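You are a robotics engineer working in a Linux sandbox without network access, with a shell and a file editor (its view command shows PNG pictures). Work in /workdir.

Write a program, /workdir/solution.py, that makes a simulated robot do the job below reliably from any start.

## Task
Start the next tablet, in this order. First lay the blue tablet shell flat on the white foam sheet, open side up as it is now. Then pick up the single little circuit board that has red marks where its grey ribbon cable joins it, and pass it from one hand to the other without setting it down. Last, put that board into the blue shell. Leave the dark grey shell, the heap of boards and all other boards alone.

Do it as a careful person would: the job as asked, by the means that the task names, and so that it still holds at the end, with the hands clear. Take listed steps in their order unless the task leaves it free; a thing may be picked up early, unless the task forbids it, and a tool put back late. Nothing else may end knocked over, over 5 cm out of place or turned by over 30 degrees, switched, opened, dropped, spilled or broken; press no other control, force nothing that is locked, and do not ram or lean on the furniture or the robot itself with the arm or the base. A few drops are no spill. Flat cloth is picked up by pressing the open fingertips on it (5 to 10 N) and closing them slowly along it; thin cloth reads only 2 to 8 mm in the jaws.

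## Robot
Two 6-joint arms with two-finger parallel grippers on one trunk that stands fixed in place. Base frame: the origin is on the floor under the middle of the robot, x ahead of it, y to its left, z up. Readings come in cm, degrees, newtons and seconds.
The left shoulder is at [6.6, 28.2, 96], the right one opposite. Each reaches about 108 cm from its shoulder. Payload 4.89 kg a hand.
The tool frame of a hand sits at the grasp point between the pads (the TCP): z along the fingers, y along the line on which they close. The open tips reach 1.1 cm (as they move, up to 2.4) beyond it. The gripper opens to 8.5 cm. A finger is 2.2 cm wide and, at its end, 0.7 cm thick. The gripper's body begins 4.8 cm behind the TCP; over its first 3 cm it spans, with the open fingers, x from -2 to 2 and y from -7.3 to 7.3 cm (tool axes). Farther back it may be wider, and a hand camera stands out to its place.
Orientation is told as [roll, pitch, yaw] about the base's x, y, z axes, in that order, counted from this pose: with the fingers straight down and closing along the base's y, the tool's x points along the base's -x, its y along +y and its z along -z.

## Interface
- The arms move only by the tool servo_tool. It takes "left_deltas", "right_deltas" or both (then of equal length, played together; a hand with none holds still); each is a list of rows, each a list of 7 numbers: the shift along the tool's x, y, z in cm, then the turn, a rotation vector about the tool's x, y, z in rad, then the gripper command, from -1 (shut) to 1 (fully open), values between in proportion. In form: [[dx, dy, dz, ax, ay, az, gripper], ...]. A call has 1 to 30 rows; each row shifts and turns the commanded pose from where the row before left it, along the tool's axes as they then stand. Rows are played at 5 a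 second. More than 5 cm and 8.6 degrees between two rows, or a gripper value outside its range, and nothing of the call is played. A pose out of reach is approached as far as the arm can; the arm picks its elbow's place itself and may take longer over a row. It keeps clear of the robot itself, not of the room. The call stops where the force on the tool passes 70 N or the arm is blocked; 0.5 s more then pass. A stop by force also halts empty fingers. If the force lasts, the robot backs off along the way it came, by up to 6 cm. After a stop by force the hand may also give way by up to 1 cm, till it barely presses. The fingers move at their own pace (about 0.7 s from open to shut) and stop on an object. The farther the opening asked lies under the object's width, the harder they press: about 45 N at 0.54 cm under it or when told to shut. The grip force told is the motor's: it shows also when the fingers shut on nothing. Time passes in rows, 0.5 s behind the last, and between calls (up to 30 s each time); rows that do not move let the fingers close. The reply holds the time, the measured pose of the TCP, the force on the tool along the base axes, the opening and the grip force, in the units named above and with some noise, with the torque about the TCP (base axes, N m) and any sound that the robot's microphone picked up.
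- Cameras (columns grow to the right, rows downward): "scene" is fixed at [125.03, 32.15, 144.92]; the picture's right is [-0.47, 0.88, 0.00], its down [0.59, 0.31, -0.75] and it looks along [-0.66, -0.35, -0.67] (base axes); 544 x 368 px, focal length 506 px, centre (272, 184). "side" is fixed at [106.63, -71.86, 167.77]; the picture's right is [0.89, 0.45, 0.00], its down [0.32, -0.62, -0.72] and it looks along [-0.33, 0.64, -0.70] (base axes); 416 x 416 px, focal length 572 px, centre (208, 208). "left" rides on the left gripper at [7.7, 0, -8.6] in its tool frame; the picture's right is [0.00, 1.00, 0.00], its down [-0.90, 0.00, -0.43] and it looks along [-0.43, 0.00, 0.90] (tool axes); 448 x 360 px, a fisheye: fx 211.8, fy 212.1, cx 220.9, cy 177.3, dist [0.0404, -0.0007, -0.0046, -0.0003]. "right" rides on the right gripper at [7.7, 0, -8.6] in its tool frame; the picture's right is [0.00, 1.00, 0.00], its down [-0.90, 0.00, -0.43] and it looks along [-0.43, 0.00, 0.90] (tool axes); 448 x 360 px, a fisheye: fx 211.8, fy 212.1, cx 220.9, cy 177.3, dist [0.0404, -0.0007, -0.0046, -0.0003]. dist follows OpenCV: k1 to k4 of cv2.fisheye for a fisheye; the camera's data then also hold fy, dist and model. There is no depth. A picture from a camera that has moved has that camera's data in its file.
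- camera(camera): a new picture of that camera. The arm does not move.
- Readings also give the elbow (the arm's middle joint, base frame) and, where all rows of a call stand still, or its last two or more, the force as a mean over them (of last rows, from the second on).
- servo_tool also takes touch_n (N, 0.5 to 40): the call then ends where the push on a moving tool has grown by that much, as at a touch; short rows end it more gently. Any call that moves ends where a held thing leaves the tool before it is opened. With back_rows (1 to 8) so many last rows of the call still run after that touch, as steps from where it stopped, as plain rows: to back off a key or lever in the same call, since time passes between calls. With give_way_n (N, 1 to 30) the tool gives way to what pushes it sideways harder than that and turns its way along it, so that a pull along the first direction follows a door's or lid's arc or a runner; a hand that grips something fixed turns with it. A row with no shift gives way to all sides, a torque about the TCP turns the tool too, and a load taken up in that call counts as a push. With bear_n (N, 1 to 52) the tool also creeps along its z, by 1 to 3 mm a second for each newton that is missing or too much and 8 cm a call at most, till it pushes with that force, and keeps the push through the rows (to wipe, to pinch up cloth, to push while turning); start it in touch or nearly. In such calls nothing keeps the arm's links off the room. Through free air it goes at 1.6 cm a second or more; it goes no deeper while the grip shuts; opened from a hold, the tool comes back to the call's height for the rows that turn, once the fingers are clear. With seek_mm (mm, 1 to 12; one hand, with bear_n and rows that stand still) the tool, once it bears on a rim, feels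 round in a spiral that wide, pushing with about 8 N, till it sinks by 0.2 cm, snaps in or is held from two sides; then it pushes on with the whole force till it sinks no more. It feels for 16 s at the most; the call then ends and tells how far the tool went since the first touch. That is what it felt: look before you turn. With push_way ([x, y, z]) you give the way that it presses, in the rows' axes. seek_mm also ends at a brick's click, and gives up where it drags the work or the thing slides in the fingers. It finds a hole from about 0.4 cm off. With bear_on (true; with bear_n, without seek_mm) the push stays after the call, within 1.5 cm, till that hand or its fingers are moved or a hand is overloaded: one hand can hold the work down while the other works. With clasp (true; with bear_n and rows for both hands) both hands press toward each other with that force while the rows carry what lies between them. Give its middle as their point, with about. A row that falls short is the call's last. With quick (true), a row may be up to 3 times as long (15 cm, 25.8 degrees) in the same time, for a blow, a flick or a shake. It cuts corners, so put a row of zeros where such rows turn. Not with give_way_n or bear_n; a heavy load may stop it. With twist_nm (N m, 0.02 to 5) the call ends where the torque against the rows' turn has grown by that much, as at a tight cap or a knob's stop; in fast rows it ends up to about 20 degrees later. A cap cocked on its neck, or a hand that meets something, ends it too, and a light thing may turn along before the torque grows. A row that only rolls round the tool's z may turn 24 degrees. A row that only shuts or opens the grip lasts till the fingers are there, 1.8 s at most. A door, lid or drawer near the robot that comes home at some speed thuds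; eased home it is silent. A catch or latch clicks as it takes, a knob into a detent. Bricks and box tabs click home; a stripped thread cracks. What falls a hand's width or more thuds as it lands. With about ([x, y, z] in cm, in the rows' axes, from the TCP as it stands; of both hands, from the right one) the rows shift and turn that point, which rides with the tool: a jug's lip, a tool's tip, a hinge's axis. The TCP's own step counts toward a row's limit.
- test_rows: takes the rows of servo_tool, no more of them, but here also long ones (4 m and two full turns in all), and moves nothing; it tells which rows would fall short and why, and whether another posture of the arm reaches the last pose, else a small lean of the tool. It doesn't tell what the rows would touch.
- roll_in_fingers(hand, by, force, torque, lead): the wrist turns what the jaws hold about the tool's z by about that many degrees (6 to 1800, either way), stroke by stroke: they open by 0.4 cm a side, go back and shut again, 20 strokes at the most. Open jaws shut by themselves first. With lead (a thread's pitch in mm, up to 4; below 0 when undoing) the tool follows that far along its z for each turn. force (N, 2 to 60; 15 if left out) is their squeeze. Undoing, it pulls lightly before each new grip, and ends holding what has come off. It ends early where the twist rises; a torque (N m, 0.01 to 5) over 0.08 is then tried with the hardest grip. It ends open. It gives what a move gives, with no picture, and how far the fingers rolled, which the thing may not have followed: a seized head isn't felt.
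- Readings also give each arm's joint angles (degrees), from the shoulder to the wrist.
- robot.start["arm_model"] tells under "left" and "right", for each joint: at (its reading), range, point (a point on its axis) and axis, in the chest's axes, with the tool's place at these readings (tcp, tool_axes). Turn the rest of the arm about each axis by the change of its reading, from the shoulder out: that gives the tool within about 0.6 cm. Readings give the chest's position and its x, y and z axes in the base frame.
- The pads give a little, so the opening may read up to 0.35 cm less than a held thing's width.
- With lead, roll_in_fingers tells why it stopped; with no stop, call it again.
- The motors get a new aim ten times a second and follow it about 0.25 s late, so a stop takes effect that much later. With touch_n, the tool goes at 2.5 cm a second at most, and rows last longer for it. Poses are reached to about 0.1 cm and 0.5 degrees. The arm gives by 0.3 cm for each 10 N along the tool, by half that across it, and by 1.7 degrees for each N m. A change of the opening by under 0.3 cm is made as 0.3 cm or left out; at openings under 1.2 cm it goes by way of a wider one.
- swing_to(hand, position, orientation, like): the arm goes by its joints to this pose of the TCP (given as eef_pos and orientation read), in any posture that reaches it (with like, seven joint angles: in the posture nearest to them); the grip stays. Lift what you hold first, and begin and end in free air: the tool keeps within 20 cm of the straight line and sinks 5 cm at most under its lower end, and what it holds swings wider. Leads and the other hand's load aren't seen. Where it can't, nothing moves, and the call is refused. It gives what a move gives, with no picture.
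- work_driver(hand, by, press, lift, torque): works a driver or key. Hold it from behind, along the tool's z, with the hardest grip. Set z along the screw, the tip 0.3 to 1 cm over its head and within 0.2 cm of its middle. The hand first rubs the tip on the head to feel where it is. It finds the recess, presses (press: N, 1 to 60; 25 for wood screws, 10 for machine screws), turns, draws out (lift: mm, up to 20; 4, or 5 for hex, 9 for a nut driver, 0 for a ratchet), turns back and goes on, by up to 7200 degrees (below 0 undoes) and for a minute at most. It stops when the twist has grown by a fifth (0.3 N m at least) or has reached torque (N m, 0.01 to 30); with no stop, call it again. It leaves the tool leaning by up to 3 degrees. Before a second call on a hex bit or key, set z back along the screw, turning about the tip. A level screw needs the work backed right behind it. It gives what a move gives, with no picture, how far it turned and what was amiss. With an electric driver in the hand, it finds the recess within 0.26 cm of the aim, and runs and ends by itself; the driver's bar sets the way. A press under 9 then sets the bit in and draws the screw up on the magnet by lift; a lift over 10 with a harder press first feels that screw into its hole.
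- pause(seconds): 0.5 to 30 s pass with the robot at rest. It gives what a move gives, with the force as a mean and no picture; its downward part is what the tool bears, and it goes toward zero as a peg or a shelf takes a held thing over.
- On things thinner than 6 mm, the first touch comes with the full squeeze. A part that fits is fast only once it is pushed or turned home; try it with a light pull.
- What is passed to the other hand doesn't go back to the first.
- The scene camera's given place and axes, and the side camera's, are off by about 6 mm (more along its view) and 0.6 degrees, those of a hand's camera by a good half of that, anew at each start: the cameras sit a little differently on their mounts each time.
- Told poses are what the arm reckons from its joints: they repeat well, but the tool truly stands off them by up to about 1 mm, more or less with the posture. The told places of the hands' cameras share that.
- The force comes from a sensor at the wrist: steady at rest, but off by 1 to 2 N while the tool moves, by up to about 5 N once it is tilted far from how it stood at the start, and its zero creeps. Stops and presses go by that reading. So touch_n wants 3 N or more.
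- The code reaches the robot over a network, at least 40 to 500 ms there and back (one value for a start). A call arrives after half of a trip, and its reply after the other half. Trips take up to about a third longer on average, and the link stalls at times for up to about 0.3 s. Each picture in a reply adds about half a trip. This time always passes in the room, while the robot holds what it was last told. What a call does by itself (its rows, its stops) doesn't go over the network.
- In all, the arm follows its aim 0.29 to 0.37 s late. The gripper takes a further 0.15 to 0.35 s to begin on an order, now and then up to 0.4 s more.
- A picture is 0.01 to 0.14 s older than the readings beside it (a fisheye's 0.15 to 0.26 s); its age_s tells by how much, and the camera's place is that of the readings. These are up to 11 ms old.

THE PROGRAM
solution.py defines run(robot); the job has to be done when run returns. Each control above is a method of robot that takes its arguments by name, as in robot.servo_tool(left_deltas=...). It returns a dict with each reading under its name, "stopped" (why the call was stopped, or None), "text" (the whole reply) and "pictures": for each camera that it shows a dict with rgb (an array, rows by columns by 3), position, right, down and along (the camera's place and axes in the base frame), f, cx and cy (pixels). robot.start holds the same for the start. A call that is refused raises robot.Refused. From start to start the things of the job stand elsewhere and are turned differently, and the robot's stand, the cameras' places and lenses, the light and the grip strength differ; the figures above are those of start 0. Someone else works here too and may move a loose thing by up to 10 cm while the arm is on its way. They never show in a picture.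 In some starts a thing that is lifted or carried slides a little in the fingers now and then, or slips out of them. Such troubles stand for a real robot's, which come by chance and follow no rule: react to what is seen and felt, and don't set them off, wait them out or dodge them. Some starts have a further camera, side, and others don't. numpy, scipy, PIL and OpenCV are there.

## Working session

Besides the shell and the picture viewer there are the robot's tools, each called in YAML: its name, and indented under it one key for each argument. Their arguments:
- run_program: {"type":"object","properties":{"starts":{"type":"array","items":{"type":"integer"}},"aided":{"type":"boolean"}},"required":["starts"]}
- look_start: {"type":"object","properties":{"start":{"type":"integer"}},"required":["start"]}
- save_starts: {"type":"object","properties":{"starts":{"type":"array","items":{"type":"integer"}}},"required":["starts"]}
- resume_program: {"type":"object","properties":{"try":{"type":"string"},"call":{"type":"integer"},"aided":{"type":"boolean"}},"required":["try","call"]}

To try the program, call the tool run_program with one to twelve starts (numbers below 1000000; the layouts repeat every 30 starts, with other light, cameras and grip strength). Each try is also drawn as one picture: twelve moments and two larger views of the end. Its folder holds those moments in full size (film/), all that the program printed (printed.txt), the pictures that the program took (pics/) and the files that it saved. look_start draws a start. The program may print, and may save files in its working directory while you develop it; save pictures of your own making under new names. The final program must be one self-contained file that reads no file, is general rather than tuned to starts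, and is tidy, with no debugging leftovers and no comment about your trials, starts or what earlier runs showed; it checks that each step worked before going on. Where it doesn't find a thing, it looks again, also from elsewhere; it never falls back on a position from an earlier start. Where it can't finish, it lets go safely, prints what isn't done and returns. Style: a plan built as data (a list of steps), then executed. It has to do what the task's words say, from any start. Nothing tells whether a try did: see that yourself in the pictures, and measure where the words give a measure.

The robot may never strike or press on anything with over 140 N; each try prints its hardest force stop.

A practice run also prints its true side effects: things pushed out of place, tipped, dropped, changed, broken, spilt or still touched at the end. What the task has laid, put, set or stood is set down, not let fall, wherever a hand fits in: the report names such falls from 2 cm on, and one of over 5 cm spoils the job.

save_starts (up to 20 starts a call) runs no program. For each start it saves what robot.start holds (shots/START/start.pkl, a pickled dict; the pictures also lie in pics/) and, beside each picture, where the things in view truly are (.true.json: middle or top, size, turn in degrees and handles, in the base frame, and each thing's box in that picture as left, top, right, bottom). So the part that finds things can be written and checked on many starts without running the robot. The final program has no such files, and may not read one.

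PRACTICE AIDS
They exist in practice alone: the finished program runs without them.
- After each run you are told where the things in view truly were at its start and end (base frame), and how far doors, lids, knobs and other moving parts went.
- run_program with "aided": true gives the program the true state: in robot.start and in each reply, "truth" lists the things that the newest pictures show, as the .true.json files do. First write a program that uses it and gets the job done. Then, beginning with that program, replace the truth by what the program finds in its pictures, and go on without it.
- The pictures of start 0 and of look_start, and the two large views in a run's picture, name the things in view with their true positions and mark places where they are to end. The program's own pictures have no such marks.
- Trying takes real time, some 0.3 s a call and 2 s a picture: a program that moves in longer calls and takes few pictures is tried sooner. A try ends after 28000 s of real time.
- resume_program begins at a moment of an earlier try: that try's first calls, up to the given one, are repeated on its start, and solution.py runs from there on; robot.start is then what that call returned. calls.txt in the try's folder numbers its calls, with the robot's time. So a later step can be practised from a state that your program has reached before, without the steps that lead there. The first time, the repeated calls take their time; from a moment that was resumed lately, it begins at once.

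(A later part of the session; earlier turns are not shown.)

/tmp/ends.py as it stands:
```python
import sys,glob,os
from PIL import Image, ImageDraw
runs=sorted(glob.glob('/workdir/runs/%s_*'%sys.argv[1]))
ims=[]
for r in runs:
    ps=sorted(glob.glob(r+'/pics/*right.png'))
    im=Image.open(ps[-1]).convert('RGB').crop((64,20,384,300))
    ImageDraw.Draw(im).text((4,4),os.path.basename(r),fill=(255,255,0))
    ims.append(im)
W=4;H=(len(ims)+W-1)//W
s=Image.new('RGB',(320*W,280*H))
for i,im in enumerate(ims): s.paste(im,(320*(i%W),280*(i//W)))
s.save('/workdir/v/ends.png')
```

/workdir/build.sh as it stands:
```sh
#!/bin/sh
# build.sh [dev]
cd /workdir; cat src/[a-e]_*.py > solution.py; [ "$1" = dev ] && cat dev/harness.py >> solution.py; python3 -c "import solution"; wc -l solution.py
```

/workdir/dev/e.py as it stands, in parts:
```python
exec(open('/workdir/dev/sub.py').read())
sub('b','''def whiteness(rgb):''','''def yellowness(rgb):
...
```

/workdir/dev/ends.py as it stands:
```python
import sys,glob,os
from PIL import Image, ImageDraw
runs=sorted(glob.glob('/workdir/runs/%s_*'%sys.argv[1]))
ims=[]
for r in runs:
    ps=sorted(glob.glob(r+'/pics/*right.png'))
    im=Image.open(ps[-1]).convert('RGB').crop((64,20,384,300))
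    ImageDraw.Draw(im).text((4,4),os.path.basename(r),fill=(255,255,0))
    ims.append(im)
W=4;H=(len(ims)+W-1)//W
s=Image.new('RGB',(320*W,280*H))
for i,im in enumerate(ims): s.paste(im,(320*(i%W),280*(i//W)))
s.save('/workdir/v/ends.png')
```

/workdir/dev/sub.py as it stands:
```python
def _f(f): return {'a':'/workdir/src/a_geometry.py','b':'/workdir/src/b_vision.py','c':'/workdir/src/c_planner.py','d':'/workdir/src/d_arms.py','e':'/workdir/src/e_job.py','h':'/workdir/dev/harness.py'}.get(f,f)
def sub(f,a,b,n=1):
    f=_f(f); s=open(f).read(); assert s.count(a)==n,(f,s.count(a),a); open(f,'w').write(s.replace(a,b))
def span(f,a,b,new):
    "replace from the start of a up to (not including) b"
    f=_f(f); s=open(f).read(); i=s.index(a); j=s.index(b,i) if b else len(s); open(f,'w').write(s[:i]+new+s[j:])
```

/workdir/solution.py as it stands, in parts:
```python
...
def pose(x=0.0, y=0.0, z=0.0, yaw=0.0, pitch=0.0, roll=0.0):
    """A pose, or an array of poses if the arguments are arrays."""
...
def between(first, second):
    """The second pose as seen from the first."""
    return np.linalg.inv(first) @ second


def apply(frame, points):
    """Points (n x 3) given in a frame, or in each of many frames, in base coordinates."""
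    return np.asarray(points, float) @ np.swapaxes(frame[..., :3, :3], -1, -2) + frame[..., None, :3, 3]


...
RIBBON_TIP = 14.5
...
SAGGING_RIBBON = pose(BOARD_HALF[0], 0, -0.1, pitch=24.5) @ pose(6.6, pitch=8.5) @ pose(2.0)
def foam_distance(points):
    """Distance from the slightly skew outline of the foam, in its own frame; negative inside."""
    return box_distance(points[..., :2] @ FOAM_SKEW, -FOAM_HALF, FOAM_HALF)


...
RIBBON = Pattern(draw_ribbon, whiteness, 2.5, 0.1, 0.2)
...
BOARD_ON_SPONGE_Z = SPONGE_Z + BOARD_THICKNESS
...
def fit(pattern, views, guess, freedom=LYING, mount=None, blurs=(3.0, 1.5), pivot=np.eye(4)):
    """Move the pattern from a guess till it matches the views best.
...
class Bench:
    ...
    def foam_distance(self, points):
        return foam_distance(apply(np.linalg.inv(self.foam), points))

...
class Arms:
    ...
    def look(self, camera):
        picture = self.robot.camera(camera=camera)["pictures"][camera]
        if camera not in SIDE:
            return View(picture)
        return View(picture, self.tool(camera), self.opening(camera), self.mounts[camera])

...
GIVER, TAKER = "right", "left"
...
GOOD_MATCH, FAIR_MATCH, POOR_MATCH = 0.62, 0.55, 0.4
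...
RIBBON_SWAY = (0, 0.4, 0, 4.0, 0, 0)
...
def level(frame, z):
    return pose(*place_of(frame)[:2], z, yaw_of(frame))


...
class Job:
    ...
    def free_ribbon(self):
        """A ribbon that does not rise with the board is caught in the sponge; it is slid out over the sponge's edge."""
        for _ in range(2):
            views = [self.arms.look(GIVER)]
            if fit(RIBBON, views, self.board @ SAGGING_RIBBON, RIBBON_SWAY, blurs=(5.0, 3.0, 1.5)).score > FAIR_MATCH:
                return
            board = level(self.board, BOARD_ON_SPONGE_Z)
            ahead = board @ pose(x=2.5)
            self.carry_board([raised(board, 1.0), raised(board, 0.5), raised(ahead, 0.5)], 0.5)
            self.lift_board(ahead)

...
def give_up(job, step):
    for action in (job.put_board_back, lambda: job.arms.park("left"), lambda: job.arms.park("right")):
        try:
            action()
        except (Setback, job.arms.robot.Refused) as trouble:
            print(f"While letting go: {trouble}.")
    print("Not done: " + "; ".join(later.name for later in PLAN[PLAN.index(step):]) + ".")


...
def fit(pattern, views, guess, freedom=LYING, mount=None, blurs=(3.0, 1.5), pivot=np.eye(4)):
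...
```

View /workdir/runs/033_start60/film.png

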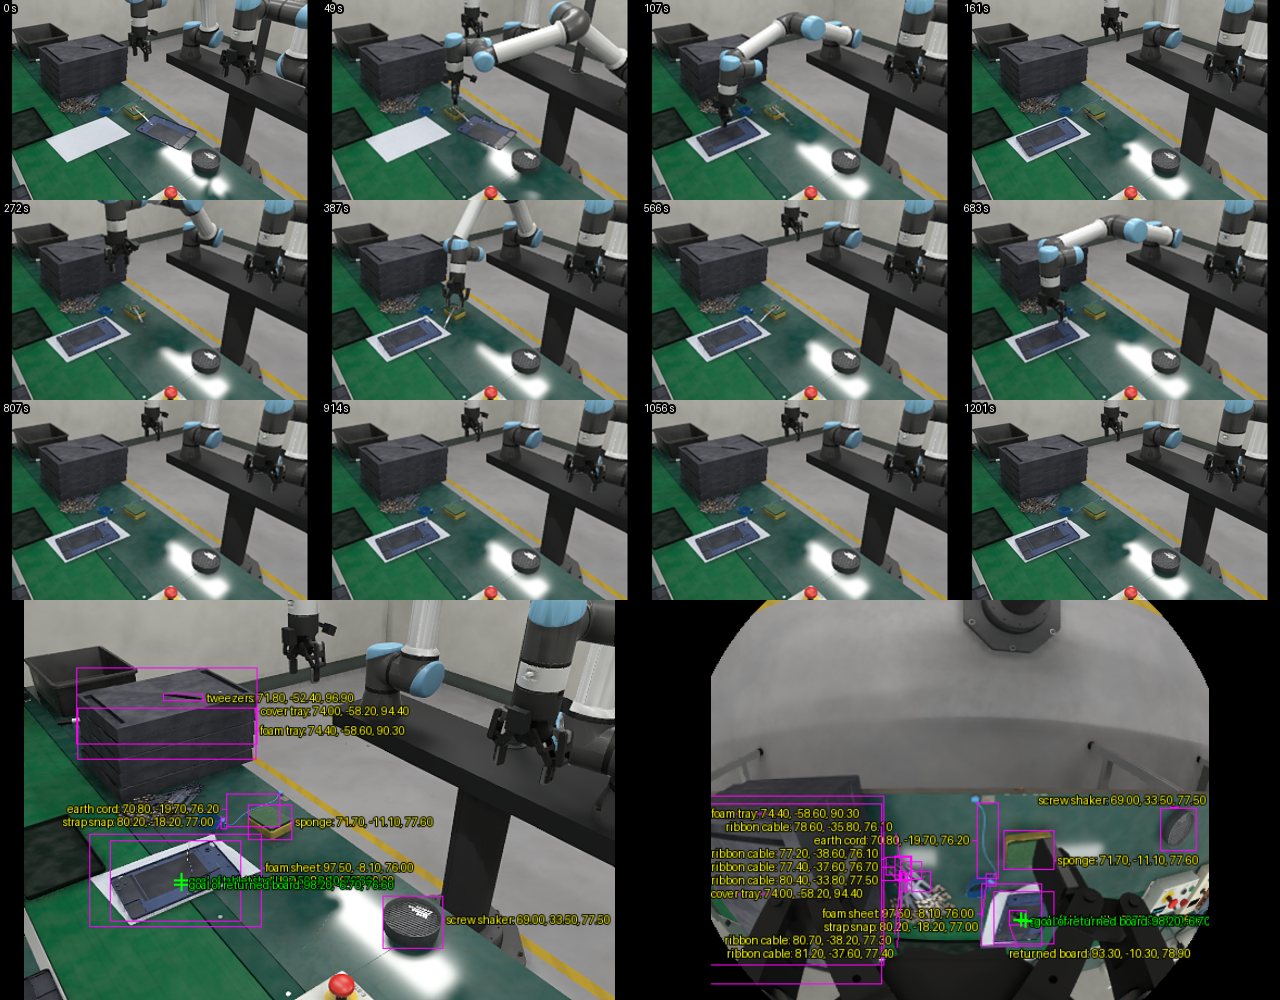

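```bash
cd /workdir && awk '$1>=505 && $1<=700' runs/033_start60/log.txt | sed -E "s/stopped in row ([0-9]+) \((left|right) hand\): the /STOP\1 /; s/ +/ /g; s/, None//g; s/,//g" | grep -v "fit SHELL\|fit FOAM" | cut -c1-200 | sed -n '1,30p;55,120p'; ls runs/033_start60/pics | wc -l; cat mont.py
```

```text
 505.7 #233 right 11 [49.98 -26.05 106.01] [0.0 0.1 0.1] F [-0.7 0.7 0.3] o 8.53 
 505.7 #234 cam scene 
 505.7 #235 cam side 
 509.5 #236 right 12 [76.9 -7.8 90.58] [0.0 -0.1 25.5] F [-1.0 0.8 -0.1] o 8.53 
 509.5 #237 cam right 
 509.5 fit SPONGE 1 [ 71.66 -11.11 79.2 93.47 0. 0. ] score 0.96 seen 1.00 ERR [ 0.16 0.09 1.6 93.47 0. ] 
 509.5 GRASP right True [1] w 4.4 bite 0.11 up [-0.44 -0.01 0.9 ]
 511.8 #238 right 6 [78.61 -10.15 84.4] [0.0 -24.9 34.2] F [-1.5 1.8 2.2] o 7.79 
 511.8 #239 cam right 
 511.8 fit BOARD_FACE 1 [ 78.44 -10.23 76.32 33.91 1.14 -0.39] score 0.90 seen 1.00 ERR [ 0.04 0.17 0.12 -0.09 1.2 ] 
 514.6 #240 right 9 {'touch_n': 8} [78.56 -10.19 80.46] [0.0 -24.9 34.2] F [-1.6 1.4 1.9] o 5.51 
 514.6 #241 cam right 
 514.6 fit BOARD_FACE 1 [ 78.42 -10.23 76.32 33.2 1.14 -0.4 ] score 0.68 seen 1.00 ERR [ 0.02 0.17 0.12 -0.8 1.2 ] 
 516.4 #242 right 4 {'touch_n': 8} [78.46 -10.16 79.37] [0.2 -25.1 32.9] F [-1.5 1.4 1.4] o 5.51 
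 519.3 #243 right 11 {'touch_n': 4} [78.47 -10.14 78.24] [0.1 -25.1 33.0] F [-1.8 1.9 2.6] o 5.51 STOP11 force on the t 
 520.5 #244 right 2 [78.47 -10.14 78.32] [0.2 -25.1 32.9] F [-1.6 2.0 2.0] o 5.51 
 523.3 #245 right 9 [78.46 -10.17 78.45] [0.0 -25.2 33.0] F [-1.4 2.1 3.9] o 4.39 board([78.4 -10.3 76.2] 34.0 0 [76.0 76.3])
 527.1 #246 right 15 [77.79 -10.6 83.06] [0.0 -48.3 33.0] F [-1.8 1.9 2.2] o 4.39 board([78.5 -10.2 80.9] 34.0 23 [80.2 81.6])
 530.1 #247 right 11 [70.28 -11.57 83.23] [0.5 -48.3 19.7] F [-1.7 2.2 1.4] o 4.39 board([71.0 -11.4 81.1] 21.0 23 [80.4 81.7])
 532.4 #248 right 8 [70.99 -11.37 82.37] [1.0 -26.6 19.4] F [-2.1 1.4 1.1] o 4.39 board([70.9 -11.4 80.1] 21.0 2 [79.9 80.3])
 535.0 #249 right 30 {'touch_n': 4} [70.96 -11.37 81.53] [0.9 -26.6 19.4] F [-1.9 1.4 3.8] o 4.39 STOP10 force on the t board([70.9 -11.4 79.2] 21.0 2 [79.0 79.4]) sponge([71.6 -11.2 77.6])
 536.2 #250 right 2 [70.94 -11.36 81.59] [0.9 -26.6 19.4] F [-1.7 1.6 2.5] o 4.39 board([70.9 -11.4 79.3] 21.0 2 [79.1 79.5]) sponge([71.5 -11.2 77.6])
 538.2 #251 right 4 [70.94 -11.36 81.59] [0.9 -26.6 19.4] F [-2.0 1.5 1.0] o 5.75 board([70.9 -11.3 79.4] 21.0 0 [79.2 79.5]) sponge([71.6 -11.2 77.6])
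 539.8 #252 right 4 [70.98 -11.35 84.58] [0.9 -26.6 19.4] F [-1.5 2.1 0.7] o 5.75 
 539.8 === find the board with the red marks
 541.2 #253 right 3 [70.93 -11.36 86.96] [0.9 -26.6 19.4] F [-1.4 1.3 0.6] o 5.75 
 543.0 #254 right 5 [75.07 -9.46 89.32] [-0.2 0.3 25.1] F [-1.1 0.5 0.4] o 8.53 
 543.0 #255 cam right 
 543.0 fit MARKS 1 [ 71.01 -11.13 79.4 20.24 3.56 -3.66] score 0.93 seen 1.00 ERR [ 0.11 0.17 0. -0.76 5.1 ] 
 543.0 fit MARKS 1 [ 71. -11.13 79.49 20.17 5.06 -3.69] score 0.93 seen 1.00 ERR [ 0.1 0.17 0.09 -0.83 6.25] 
 585.2 #273 cam right 
 588.5 #274 right 11 [92.97 -4.58 94.31] [-13.8 -6.0 86.1] F [-1.7 1.6 0.9] o 8.53 
 588.5 #275 cam right 
 588.5 === pick up the board
 588.5 GRASP right False [] w 2.6 bite 0.60 up [-0. -0. 1.]
 591.3 #276 right 8 [71.71 -13.15 87.1] [0.0 0.0 111.2] F [-0.8 0.8 0.0] o 6.05 
 591.3 #277 cam right 
 591.3 fit BOARD 1 [ 70.98 -11.17 79.5 20.48 0. 0. ] score 0.93 seen 1.00 ERR [ 0.08 0.13 0.1 -0.52 0. ] 
 594.2 #278 right 9 {'touch_n': 8} [71.73 -13.13 83.08] [0.0 0.0 110.7] F [-0.9 0.7 0.1] o 3.91 
 594.2 #279 cam right 
 594.2 fit BOARD 1 [ 70.96 -11.13 79.5 20.78 0. 0. ] score 0.95 seen 0.83 ERR [ 0.06 0.17 0.1 -0.22 0. ] 
 596.0 #280 right 4 {'touch_n': 8} [71.75 -13.15 82.03] [0.0 0.0 110.7] F [-0.8 0.8 0.0] o 3.91 
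 597.8 #281 right 5 [71.68 -13.05 81.21] [-0.1 0.0 110.7] F [-0.7 0.3 2.3] o 3.94 board([70.9 -11.3 79.3] 21.0 1 [79.2 79.5])
 600.2 #282 right 4 [71.72 -13.1 81.28] [0.0 0.1 110.7] F [-0.5 0.2 3.3] o 2.48 board([71.0 -11.3 79.3] 20.0 2 [79.0 79.6]) sponge([71.5 -11.3 77.6])
 602.8 #283 right 9 [71.07 -13.3 82.67] [-22.0 -0.1 110.7] F [-1.4 1.4 1.0] o 2.48 board([71.1 -11.2 80.9] 20.0 23 [80.1 81.6]) sponge([71.7 -11.1 77.6])
 602.8 #284 cam right 
 602.8 fit RIBBON 1 [79.97 -7.24 80.75 14.77 10.96 -0.95] score -0.08 seen 0.95 ERR [ 8.87 3.96 -0.15 -5.23 -12. ] 
 606.6 #285 right 14 [73.97 -12.21 81.79] [-0.3 0.1 110.7] F [-2.0 0.0 0.2] o 2.48 board([73.3 -10.4 79.8] 20.0 3 [79.5 80.1])
 609.0 #286 right 8 [73.44 -12.41 82.79] [-21.9 0.0 110.4] F [-1.7 1.3 1.1] o 2.48 board([73.5 -10.4 81.0] 20.0 23 [80.2 81.7])
 609.0 #287 cam right 
 609.0 fit RIBBON 1 [82.75 -7.43 80.85 20.18 11.1 0.04] score 0.17 seen 1.00 ERR [ 9.25 2.97 -0.15 0.18 -11.9 ] 
 612.8 #288 right 14 [76.33 -11.27 81.77] [0.0 0.4 110.5] F [-0.9 0.4 0.2] o 2.48 board([75.7 -9.5 79.8] 20.0 2 [79.6 80.1])
 615.2 #289 right 8 [75.87 -11.55 82.9] [-21.7 -0.1 110.3] F [-1.5 1.0 1.2] o 2.48 board([75.9 -9.5 81.1] 20.0 23 [80.4 81.8])
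 615.2 === pass the board to the other hand
 620.2 #290 right 21 [92.35 -11.14 82.2] [-23.4 -16.6 111.6] F [-1.8 0.8 1.6] o 2.48 shell([98.3 -9.4 76.5] 80.0 0 [76.1 77.0]) foam([97.2 -8.4 76.1]) board([92.1 -9.0 81.5] 13.0 43 [79.7 83.3])
 621.4 #291 right 2 [92.4 -11.14 81.69] [-23.2 -16.6 111.5] F [-0.9 0.4 6.0] o 2.48 shell([98.3 -9.4 76.5] 80.0 0 [76.2 76.9]) foam([97.2 -8.4 76.0]) board([92.1 -9.0 81.0] 12.0 43 [79.1 82.8])
 626.2 #292 left 20 [86.61 0.29 91.3] [-32.1 45.3 80.3] F [1.1 1.0 -1.6] o 4.39 shell([98.3 -9.4 76.5] 80.0 0 [76.1 76.9]) foam([97.3 -8.4 76.0]) board([92.1 -9.0 80.8] 13.0 44 [78.9 82.7])
 628.9 #293 left 9 [88.88 -3.11 85.34] [-32.7 45.5 80.4] F [1.2 0.8 -2.4] o 4.39 shell([98.3 -9.3 76.5] 80.0 0 [76.2 76.9]) board([92.1 -9.0 80.8] 13.0 45 [78.9 82.7])
 628.9 #294 cam left 
 628.9 #295 cam right 
 628.9 fit BOARD_FACE 2 [ 92.13 -8.74 80.93 14.09 -23.65 36.97] score 0.76 seen 1.00 ERR [ 0.03 0.26 0.13 1.09 -2.05] 
 631.0 #296 left 4 [89.62 -5.16 84.27] [-33.9 44.3 78.8] F [1.1 1.1 -2.1] o 4.39 shell([98.3 -9.3 76.5] 80.0 0 [76.1 76.9])
 631.0 #297 cam left 
 631.0 #298 cam right 
 631.0 fit BOARD_FACE 2 [ 92.17 -8.79 80.96 12.56 -24.77 39.11] score 0.78 seen 1.00 ERR [ 0.07 0.21 0.16 -0.44 0.21] 
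 633.8 #299 left 8 {'touch_n': 8} [90.9 -7.02 82.9] [-35.7 43.8 76.4] F [1.9 0.8 -2.0] o 4.39 
 636.0 #300 left 4 [90.85 -7.02 82.86] [-35.6 43.8 76.3] F [-0.7 0.8 -1.4] o 2.48 shell([98.3 -9.3 76.5] 80.0 0 [76.2 76.9]) board([92.2 -9.0 80.8] 12.0 45 [78.9 82.7])
 638.2 #301 right 4 [92.4 -11.13 81.42] [-23.0 -16.4 111.3] F [-1.5 0.4 2.2] o 4.01 shell([98.3 -9.3 76.6] 80.0 0 [76.1 77.0]) board([92.2 -9.0 80.9] 13.0 45 [79.0 82.8])
 641.4 #302 right 12 [91.95 -13.71 90.05] [-23.0 -16.4 111.3] F [-1.7 1.3 1.1] o 4.01 
 641.4 === put the board into the shell
 645.6 #303 right 17 [50.06 -25.97 106.14] [-0.1 0.1 0.0] F [-0.3 0.9 0.1] o 8.47 shell([98.3 -9.3 76.5] 80.0 0 [76.1 76.9])
 645.6 #304 cam left 
 647.8 #305 left 5 [91.95 -7.28 83.02] [-26.9 47.4 68.7] F [1.0 0.1 -2.3] o 2.48 shell([98.3 -9.3 76.5] 80.0 0 [76.2 76.9]) board([92.5 -9.6 80.9] -1.0 41 [79.1 82.7])
 650.4 #306 left 9 [92.08 -7.35 80.96] [-0.9 52.6 101.7] F [0.2 0.1 1.3] o 2.52 shell([98.4 -6.6 76.5] 86.0 0 [76.1 76.9]) foam([97.4 -8.2 76.0]) board([92.5 -9.2 78.5] 10.0 69 [76.3 80.7])
 652.0 #307 left 28 {'touch_n': 4} [92.07 -7.34 80.91] [-0.6 52.8 101.9] F [0.5 0.2 -1.9] o 2.52 STOP5 force on the too shell([98.4 -6.6 76.5] 86.0 0 [76.2 76.9]) board([92.4 -9.2 78.5] 10.0 70 [76.3 
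 653.2 #308 left 2 [92.07 -7.34 80.96] [0.0 52.7 102.4] F [1.0 0.2 -1.3] o 2.52 shell([98.4 -6.6 76.6] 86.0 0 [76.1 77.0]) foam([97.5 -8.2 76.0])
 655.2 #309 left 4 [92.07 -7.34 80.96] [0.0 52.7 102.4] F [1.3 0.4 -2.2] o 3.88 shell([98.2 -6.7 76.6] 87.0 1 [75.9 77.2]) foam([97.5 -8.1 76.0]) board([93.0 -10.2 78.9] 58.0 78 [76.4 81.3])
 656.8 #310 left 4 [92.1 -7.33 84.02] [0.0 52.7 102.4] F [0.5 0.4 -2.5] o 3.88 board([93.1 -10.3 78.9] 61.0 79 [76.4 81.3])
 656.8 === check the result and clear the hands
 658.2 #311 left 3 [92.03 -7.29 86.99] [0.0 52.7 102.4] F [1.2 0.5 -2.7] o 3.88 board([93.2 -10.3 78.9] 62.0 80 [76.4 81.3])
 663.2 #312 left 21 [50.04 37.98 105.92] [-0.2 0.2 0.2] F [1.1 -0.3 0.0] o 8.53 board([93.3 -10.3 78.9] 63.0 80 [76.4 81.3])
 667.2 #313 right 16 [92.89 -4.61 94.25] [-13.6 -6.1 85.9] F [-2.3 0.5 1.2] o 8.47 
 667.2 #314 cam right 
 667.2 fit BOARD 1 [93.14 -8.85 76.68 12.83 0. 0. ] score 0.07 seen 1.00 ERR [ -0.16 1.45 -2.22 -50.17 -80. ] 
 667.2 !!! Setback('the board is not where it was expected')
 667.2 === find the board with the red marks
 670.9 #315 right 11 [93.59 -6.69 90.1] [0.2 -15.1 22.1] F [-1.5 0.7 1.2] o 8.47 
 670.9 #316 cam right 
 670.9 fit MARKS 1 [ 94.67 -10.45 78.22 140.19 33.08 -70.41] score 0.56 seen 1.00 ERR [ 1.37 -0.15 -0.68 77.19 -6.32] 
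 670.9 fit MARKS 1 [ 95.24 -10.4 77.15 146.16 30.21 -63.99] score 0.53 seen 1.00 ERR [ 1.94 -0.1 -1.75 83.16 -12.27] 
 670.9 fit MARKS 1 [ 94.81 -10.38 78.07 149.55 30.2 -65.21] score 0.56 seen 1.00 ERR [ 1.51 -0.08 -0.83 86.55 -11.25] 
 670.9 marked 1 [ 94.72 -10.36 77.96 149.55 30.2 -65.21] 0.44 ('ERR' array([ 1.42 -0.06 -0.94]) 80)
 676.7 #317 right 18 [93.5 -10.6 84.56] [-9.3 3.3 129.3] F [-1.2 0.9 1.1] o 8.47 
 676.7 #318 cam right 
 678.4 #319 right 3 [93.51 -10.59 87.03] [-9.4 3.3 129.2] F [-0.9 1.6 -0.1] o 8.47 
 682.8 #320 right 18 [92.98 -10.96 83.55] [-0.1 -5.0 19.9] F [-1.0 0.2 0.4] o 8.47 
412
import sys,cv2,numpy as np
def mont(files,out,cols,scale=1):
    ims=[cv2.imread(f) for f in files]
    h=max(i.shape[0] for i in ims); w=max(i.shape[1] for i in ims)
    rows=(len(ims)+cols-1)//cols
    M=np.zeros((rows*h,cols*w,3),np.uint8)
    for k,i in enumerate(ims):
        M[k//cols*h:k//cols*h+i.shape[0],k%cols*w:k%cols*w+i.shape[1]]=i
    if scale!=1: M=cv2.resize(M,None,fx=scale,fy=scale,interpolation=cv2.INTER_CUBIC if scale>1 else cv2.INTER_AREA)
    cv2.imwrite(out,M)
if __name__=='__main__':
    mont(sys.argv[4:],sys.argv[1],int(sys.argv[2]),float(sys.argv[3]))
```

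```bash
cd /workdir && ls runs/033_start60/pics | grep png | sed -n '60,135p' | tr '\n' ' '; grep -n "cam " runs/033_start60/log.txt | awk '{print NR, $2, $3, $5}' | sed -n '60,110p' | tr '\n' ';'
```

```text
196_side.png 198_right.png 200_right.png 202_right.png 218_right.png 220_right.png 222_right.png 226_right.png 229_left.png 233_right.png 235_scene.png 236_side.png 238_right.png 240_right.png 242_right.png 244_right.png 249_right.png 253_right.png 256_right.png 258_right.png 261_right.png 265_right.png 269_left.png 272_right.png 274_scene.png 275_side.png 277_right.png 279_right.png 281_right.png 296_right.png 298_right.png 300_right.png 303_right.png 307_left.png 310_right.png 312_scene.png 313_side.png 315_right.png 317_right.png 319_right.png 321_right.png 326_right.png 329_right.png 337_left.png 338_right.png 340_left.png 341_right.png 348_left.png 358_right.png 360_right.png 362_right.png 366_right.png 369_right.png 373_left.png 376_right.png 378_scene.png 379_side.png 381_right.png 383_right.png 385_right.png 388_right.png 390_right.png 394_left.png 396_left.png 399_right.png 401_scene.png 402_side.png 404_right.png 406_right.png 408_right.png 411_right.png 413_right.png 416_left.png 420_right.png 422_scene.png 423_side.png 60 396.2 #182 right;61 401.8 #184 right;62 406.4 #186 right;63 412.2 #189 right;64 422.6 #192 left;65 430.0 #195 right;66 433.8 #197 scene;67 433.8 #198 side;68 438.6 #200 right;69 441.9 #202 right;70 444.7 #204 right;71 447.6 #206 right;72 456.0 #211 right;73 460.4 #214 right;74 466.2 #217 right;75 472.0 #219 right;76 478.3 #222 right;77 484.7 #225 right;78 496.2 #229 left;79 502.5 #232 right;80 505.7 #234 scene;81 505.7 #235 side;82 509.5 #237 right;83 511.8 #239 right;84 514.6 #241 right;85 543.0 #255 right;86 548.5 #257 right;87 553.1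 #259 right;88 558.9 #262 right;89 569.5 #265 left;90 576.7 #268 right;91 580.2 #270 scene;92 580.2 #271 side;93 585.2 #273 right;94 588.5 #275 right;95 591.3 #277 right;96 594.2 #279 right;97 602.8 #284 right;98 609.0 #287 right;99 628.9 #294 left;100 628.9 #295 right;101 631.0 #297 left;102 631.0 #298 right;103 645.6 #304 left;104 667.2 #314 right;105 670.9 #316 right;106 676.7 #318 right;107 682.8 #321 right;108 688.8 #324 right;109 700.7 #328 left;110 706.1 #331 right;
```

```bash
cd /workdir/runs/033_start60/pics && python3 /workdir/mont.py /workdir/v/a.png 3 1 296_right.png 319_right.png 321_right.png 326_right.png 329_right.png 337_left.png 338_right.png 348_left.png 358_right.png
```

```text
(no output)
```

View /workdir/v/a.png

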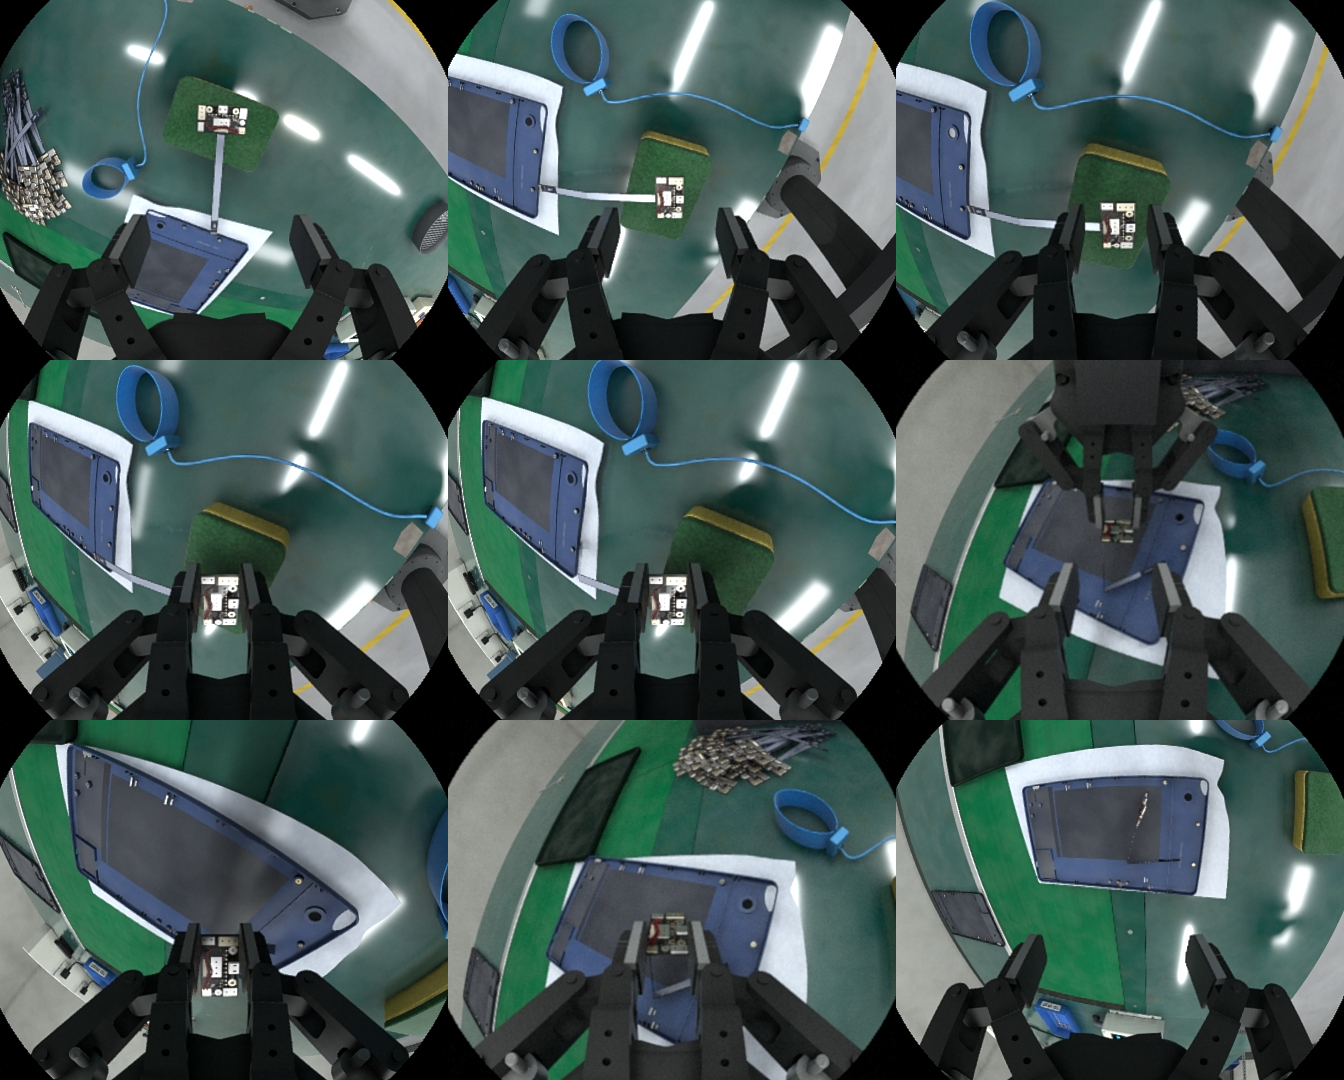

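```bash
cd /workdir && for s in 60 61 62 63 64 65; do echo == $s; grep -E "RIBBON" runs/033_start$s/log.txt | sed -E 's/ +/ /g' | cut -c1-100; done; python3 dev/ends.py 033
```

```text
== 60
 133.3 fit RIBBON 1 [73.53 -1.23 80.9 81.7 10.78 0.66] score 0.95 seen 0.95 ERR [ 1.53 9.57 0. 2.7 -
 299.2 fit RIBBON 1 [75.79 -2.38 80.77 65.19 11. 0.08] score 0.82 seen 0.97 ERR [ 3.99 8.92 -0.03 0.
 456.0 fit RIBBON 1 [78.82 -4.9 80.85 41.15 10.79 0.47] score 0.89 seen 0.93 ERR [ 7.42 6.4 -0.05 3.
 602.8 fit RIBBON 1 [79.97 -7.24 80.75 14.77 10.96 -0.95] score -0.08 seen 0.95 ERR [ 8.87 3.96 -0.1
 609.0 fit RIBBON 1 [82.75 -7.43 80.85 20.18 11.1 0.04] score 0.17 seen 1.00 ERR [ 9.25 2.97 -0.15 0
== 61
 198.7 fit RIBBON 1 [78.28 -6.38 80.69 83.17 11.39 0.47] score 0.95 seen 0.98 ERR [ 1.18 9.62 -0.11 
 359.6 fit RIBBON 1 [80.25 -7.24 80.76 67.38 11.1 -0.01] score 0.93 seen 0.97 ERR [ 3.45 9.06 -0.14 
 516.9 fit RIBBON 1 [81.13 -7.26 80.71 61.02 11.1 0.23] score 0.91 seen 0.97 ERR [ 4.43 8.64 -0.09 1
 680.6 fit RIBBON 1 [84.28 -9.84 80.71 37.35 11.29 0.66] score 0.66 seen 0.97 ERR [ 7.68 5.96 -0.09 
== 62
 129.7 fit RIBBON 1 [73.48 -6.27 80.8 81.97 11.08 0.76] score 0.92 seen 0.96 ERR [ 1.48 9.63 -0. 2.9
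 285.0 fit RIBBON 1 [76.34 -8.43 80.77 61.8 10.8 -0.21] score 0.85 seen 0.97 ERR [ 4.44 8.77 -0.03 -
 539.1 fit RIBBON 1 [75.99 -8.14 80.83 66.28 10.8 -0.1 ] score 0.83 seen 0.99 ERR [ 3.89 8.96 0.03 0
 693.0 fit RIBBON 1 [ 79.95 -11.28 80.75 30.31 11.18 -0.75] score 0.30 seen 0.98 ERR [ 8.05 5.52 -0.
 699.3 fit RIBBON 1 [ 82.36 -10.45 81.02 42.22 11. 1.53] score 0.26 seen 1.00 ERR [ 8.46 4.95 -0.08 
== 63
 122.0 fit RIBBON 1 [73.69 3.57 80.81 81.54 11.1 0.04] score 0.93 seen 0.94 ERR [ 1.69 9.57 -0.09 2.
 268.9 fit RIBBON 1 [75.03 2.43 80.76 70.99 11.1 0.06] score 0.93 seen 0.94 ERR [ 3.23 9.23 -0.14 1.
 415.0 fit RIBBON 1 [75.08 1.35 80.87 69.04 10.8 0.36] score 0.93 seen 0.92 ERR [ 3.68 9.05 -0.03 3.
 561.5 fit RIBBON 1 [72.08 1.9 80.74 75.4 11. 0.23] score 0.90 seen 0.95 ERR [ 2.48 9.4 -0.16 1.4 -1
== 64
 136.3 fit RIBBON 1 [68.19 -6.04 80.89 83.41 10.68 0.62] score 0.95 seen 0.84 ERR [ 1.19 9.76 -0.01 
 299.3 fit RIBBON 1 [70.65 -8.3 80.88 62.44 10.69 0.51] score 0.86 seen 0.92 ERR [ 4.45 8.7 -0.02 1.
 452.3 fit RIBBON 1 [69.36 -7.31 80.73 64.49 11. 0.24] score 0.89 seen 0.87 ERR [ 3.96 8.89 -0.07 1.
 610.6 fit RIBBON 1 [68.95 -7.27 80.82 66.6 10.87 0.93] score 0.92 seen 0.85 ERR [ 3.75 9.03 -0.08 2
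== 65
 192.8 fit RIBBON 1 [73.4 3.51 80.91 83.42 10.77 0.88] score 0.85 seen 0.84 ERR [ 1.3 9.71 0.01 2.42
 362.9 fit RIBBON 1 [75. 2.28 80.84 70.5 10.8 -0.22] score 0.90 seen 0.90 ERR [ 3.2 9.18 -0.06 1.5 -
 523.3 fit RIBBON 1 [74.7 2.17 80.8 71.01 10.7 0.28] score 0.91 seen 0.88 ERR [ 3.1 9.27 -0.1 2.01 -
 685.5 fit RIBBON 1 [74.95 1.68 80.71 68.64 11.1 0.25] score 0.88 seen 0.87 ERR [ 3.45 9.08 -0.09 0.
```

View /workdir/v/ends.png

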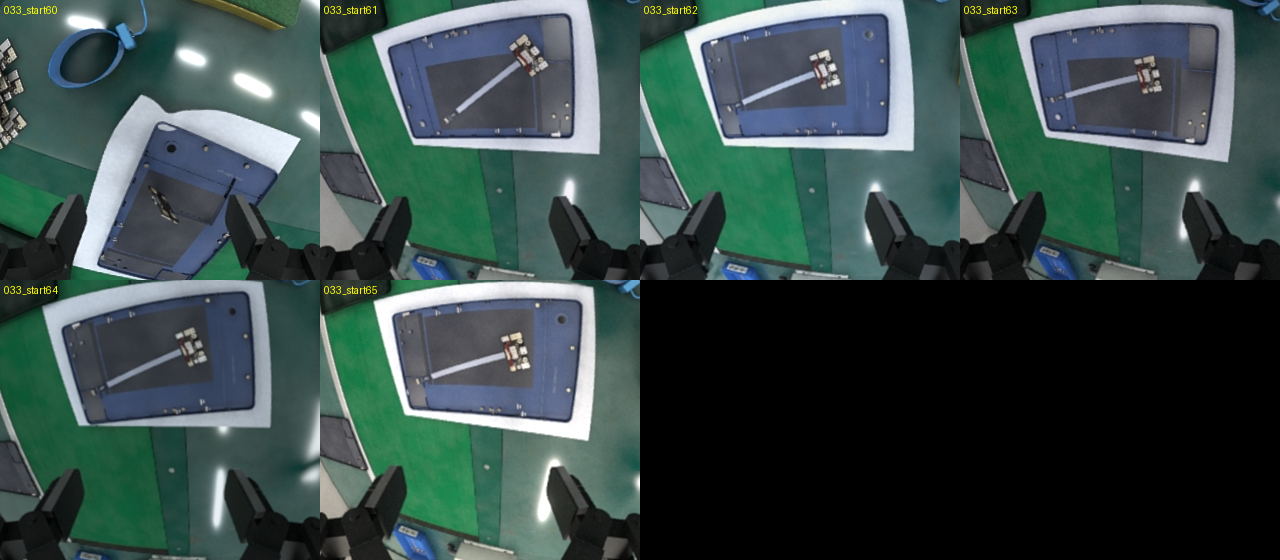

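```bash
cd /workdir && python3 - <<'EOF'
exec(open('/workdir/dev/sub.py').read())
sub('e','''        """A ribbon that does not rise with the board is caught in the sponge; it is slid out over the sponge's edge."""
        for _ in range(2):
            views = [self.arms.look(GIVER)]
            if fit(RIBBON, views, self.board @ SAGGING_RIBBON, RIBBON_SWAY, blurs=(5.0, 3.0, 1.5)).score > FAIR_MATCH:
                return
            board = level(self.board, BOARD_ON_SPONGE_Z)
            ahead = board @ pose(x=2.5)
''','''        """A ribbon that does not rise with the board is caught in the sponge; slide it out if the way is clear."""
        for _ in range(2):
            board = level(self.board, BOARD_ON_SPONGE_Z)
            ahead = board @ pose(x=2.5)
            if foam_distance(apply(between(self.foam, ahead), [(RIBBON_TIP, 0, 0)]))[0] < 1:
                return
            views = [self.arms.look(GIVER)]
            if fit(RIBBON, views, self.board @ SAGGING_RIBBON, RIBBON_SWAY, blurs=(5.0, 3.0, 1.5)).score > FAIR_MATCH:
                return
''')
sub('e','''print("Not done: " + "; ".join(''','''print("Not done, or not confirmed: " + "; ".join(''')
EOF
./build.sh dev; cat dev/x3.py >> solution.py; awk 'length>120' src/*.py; python3 -c "import solution"
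```

```text
1450 solution.py
```

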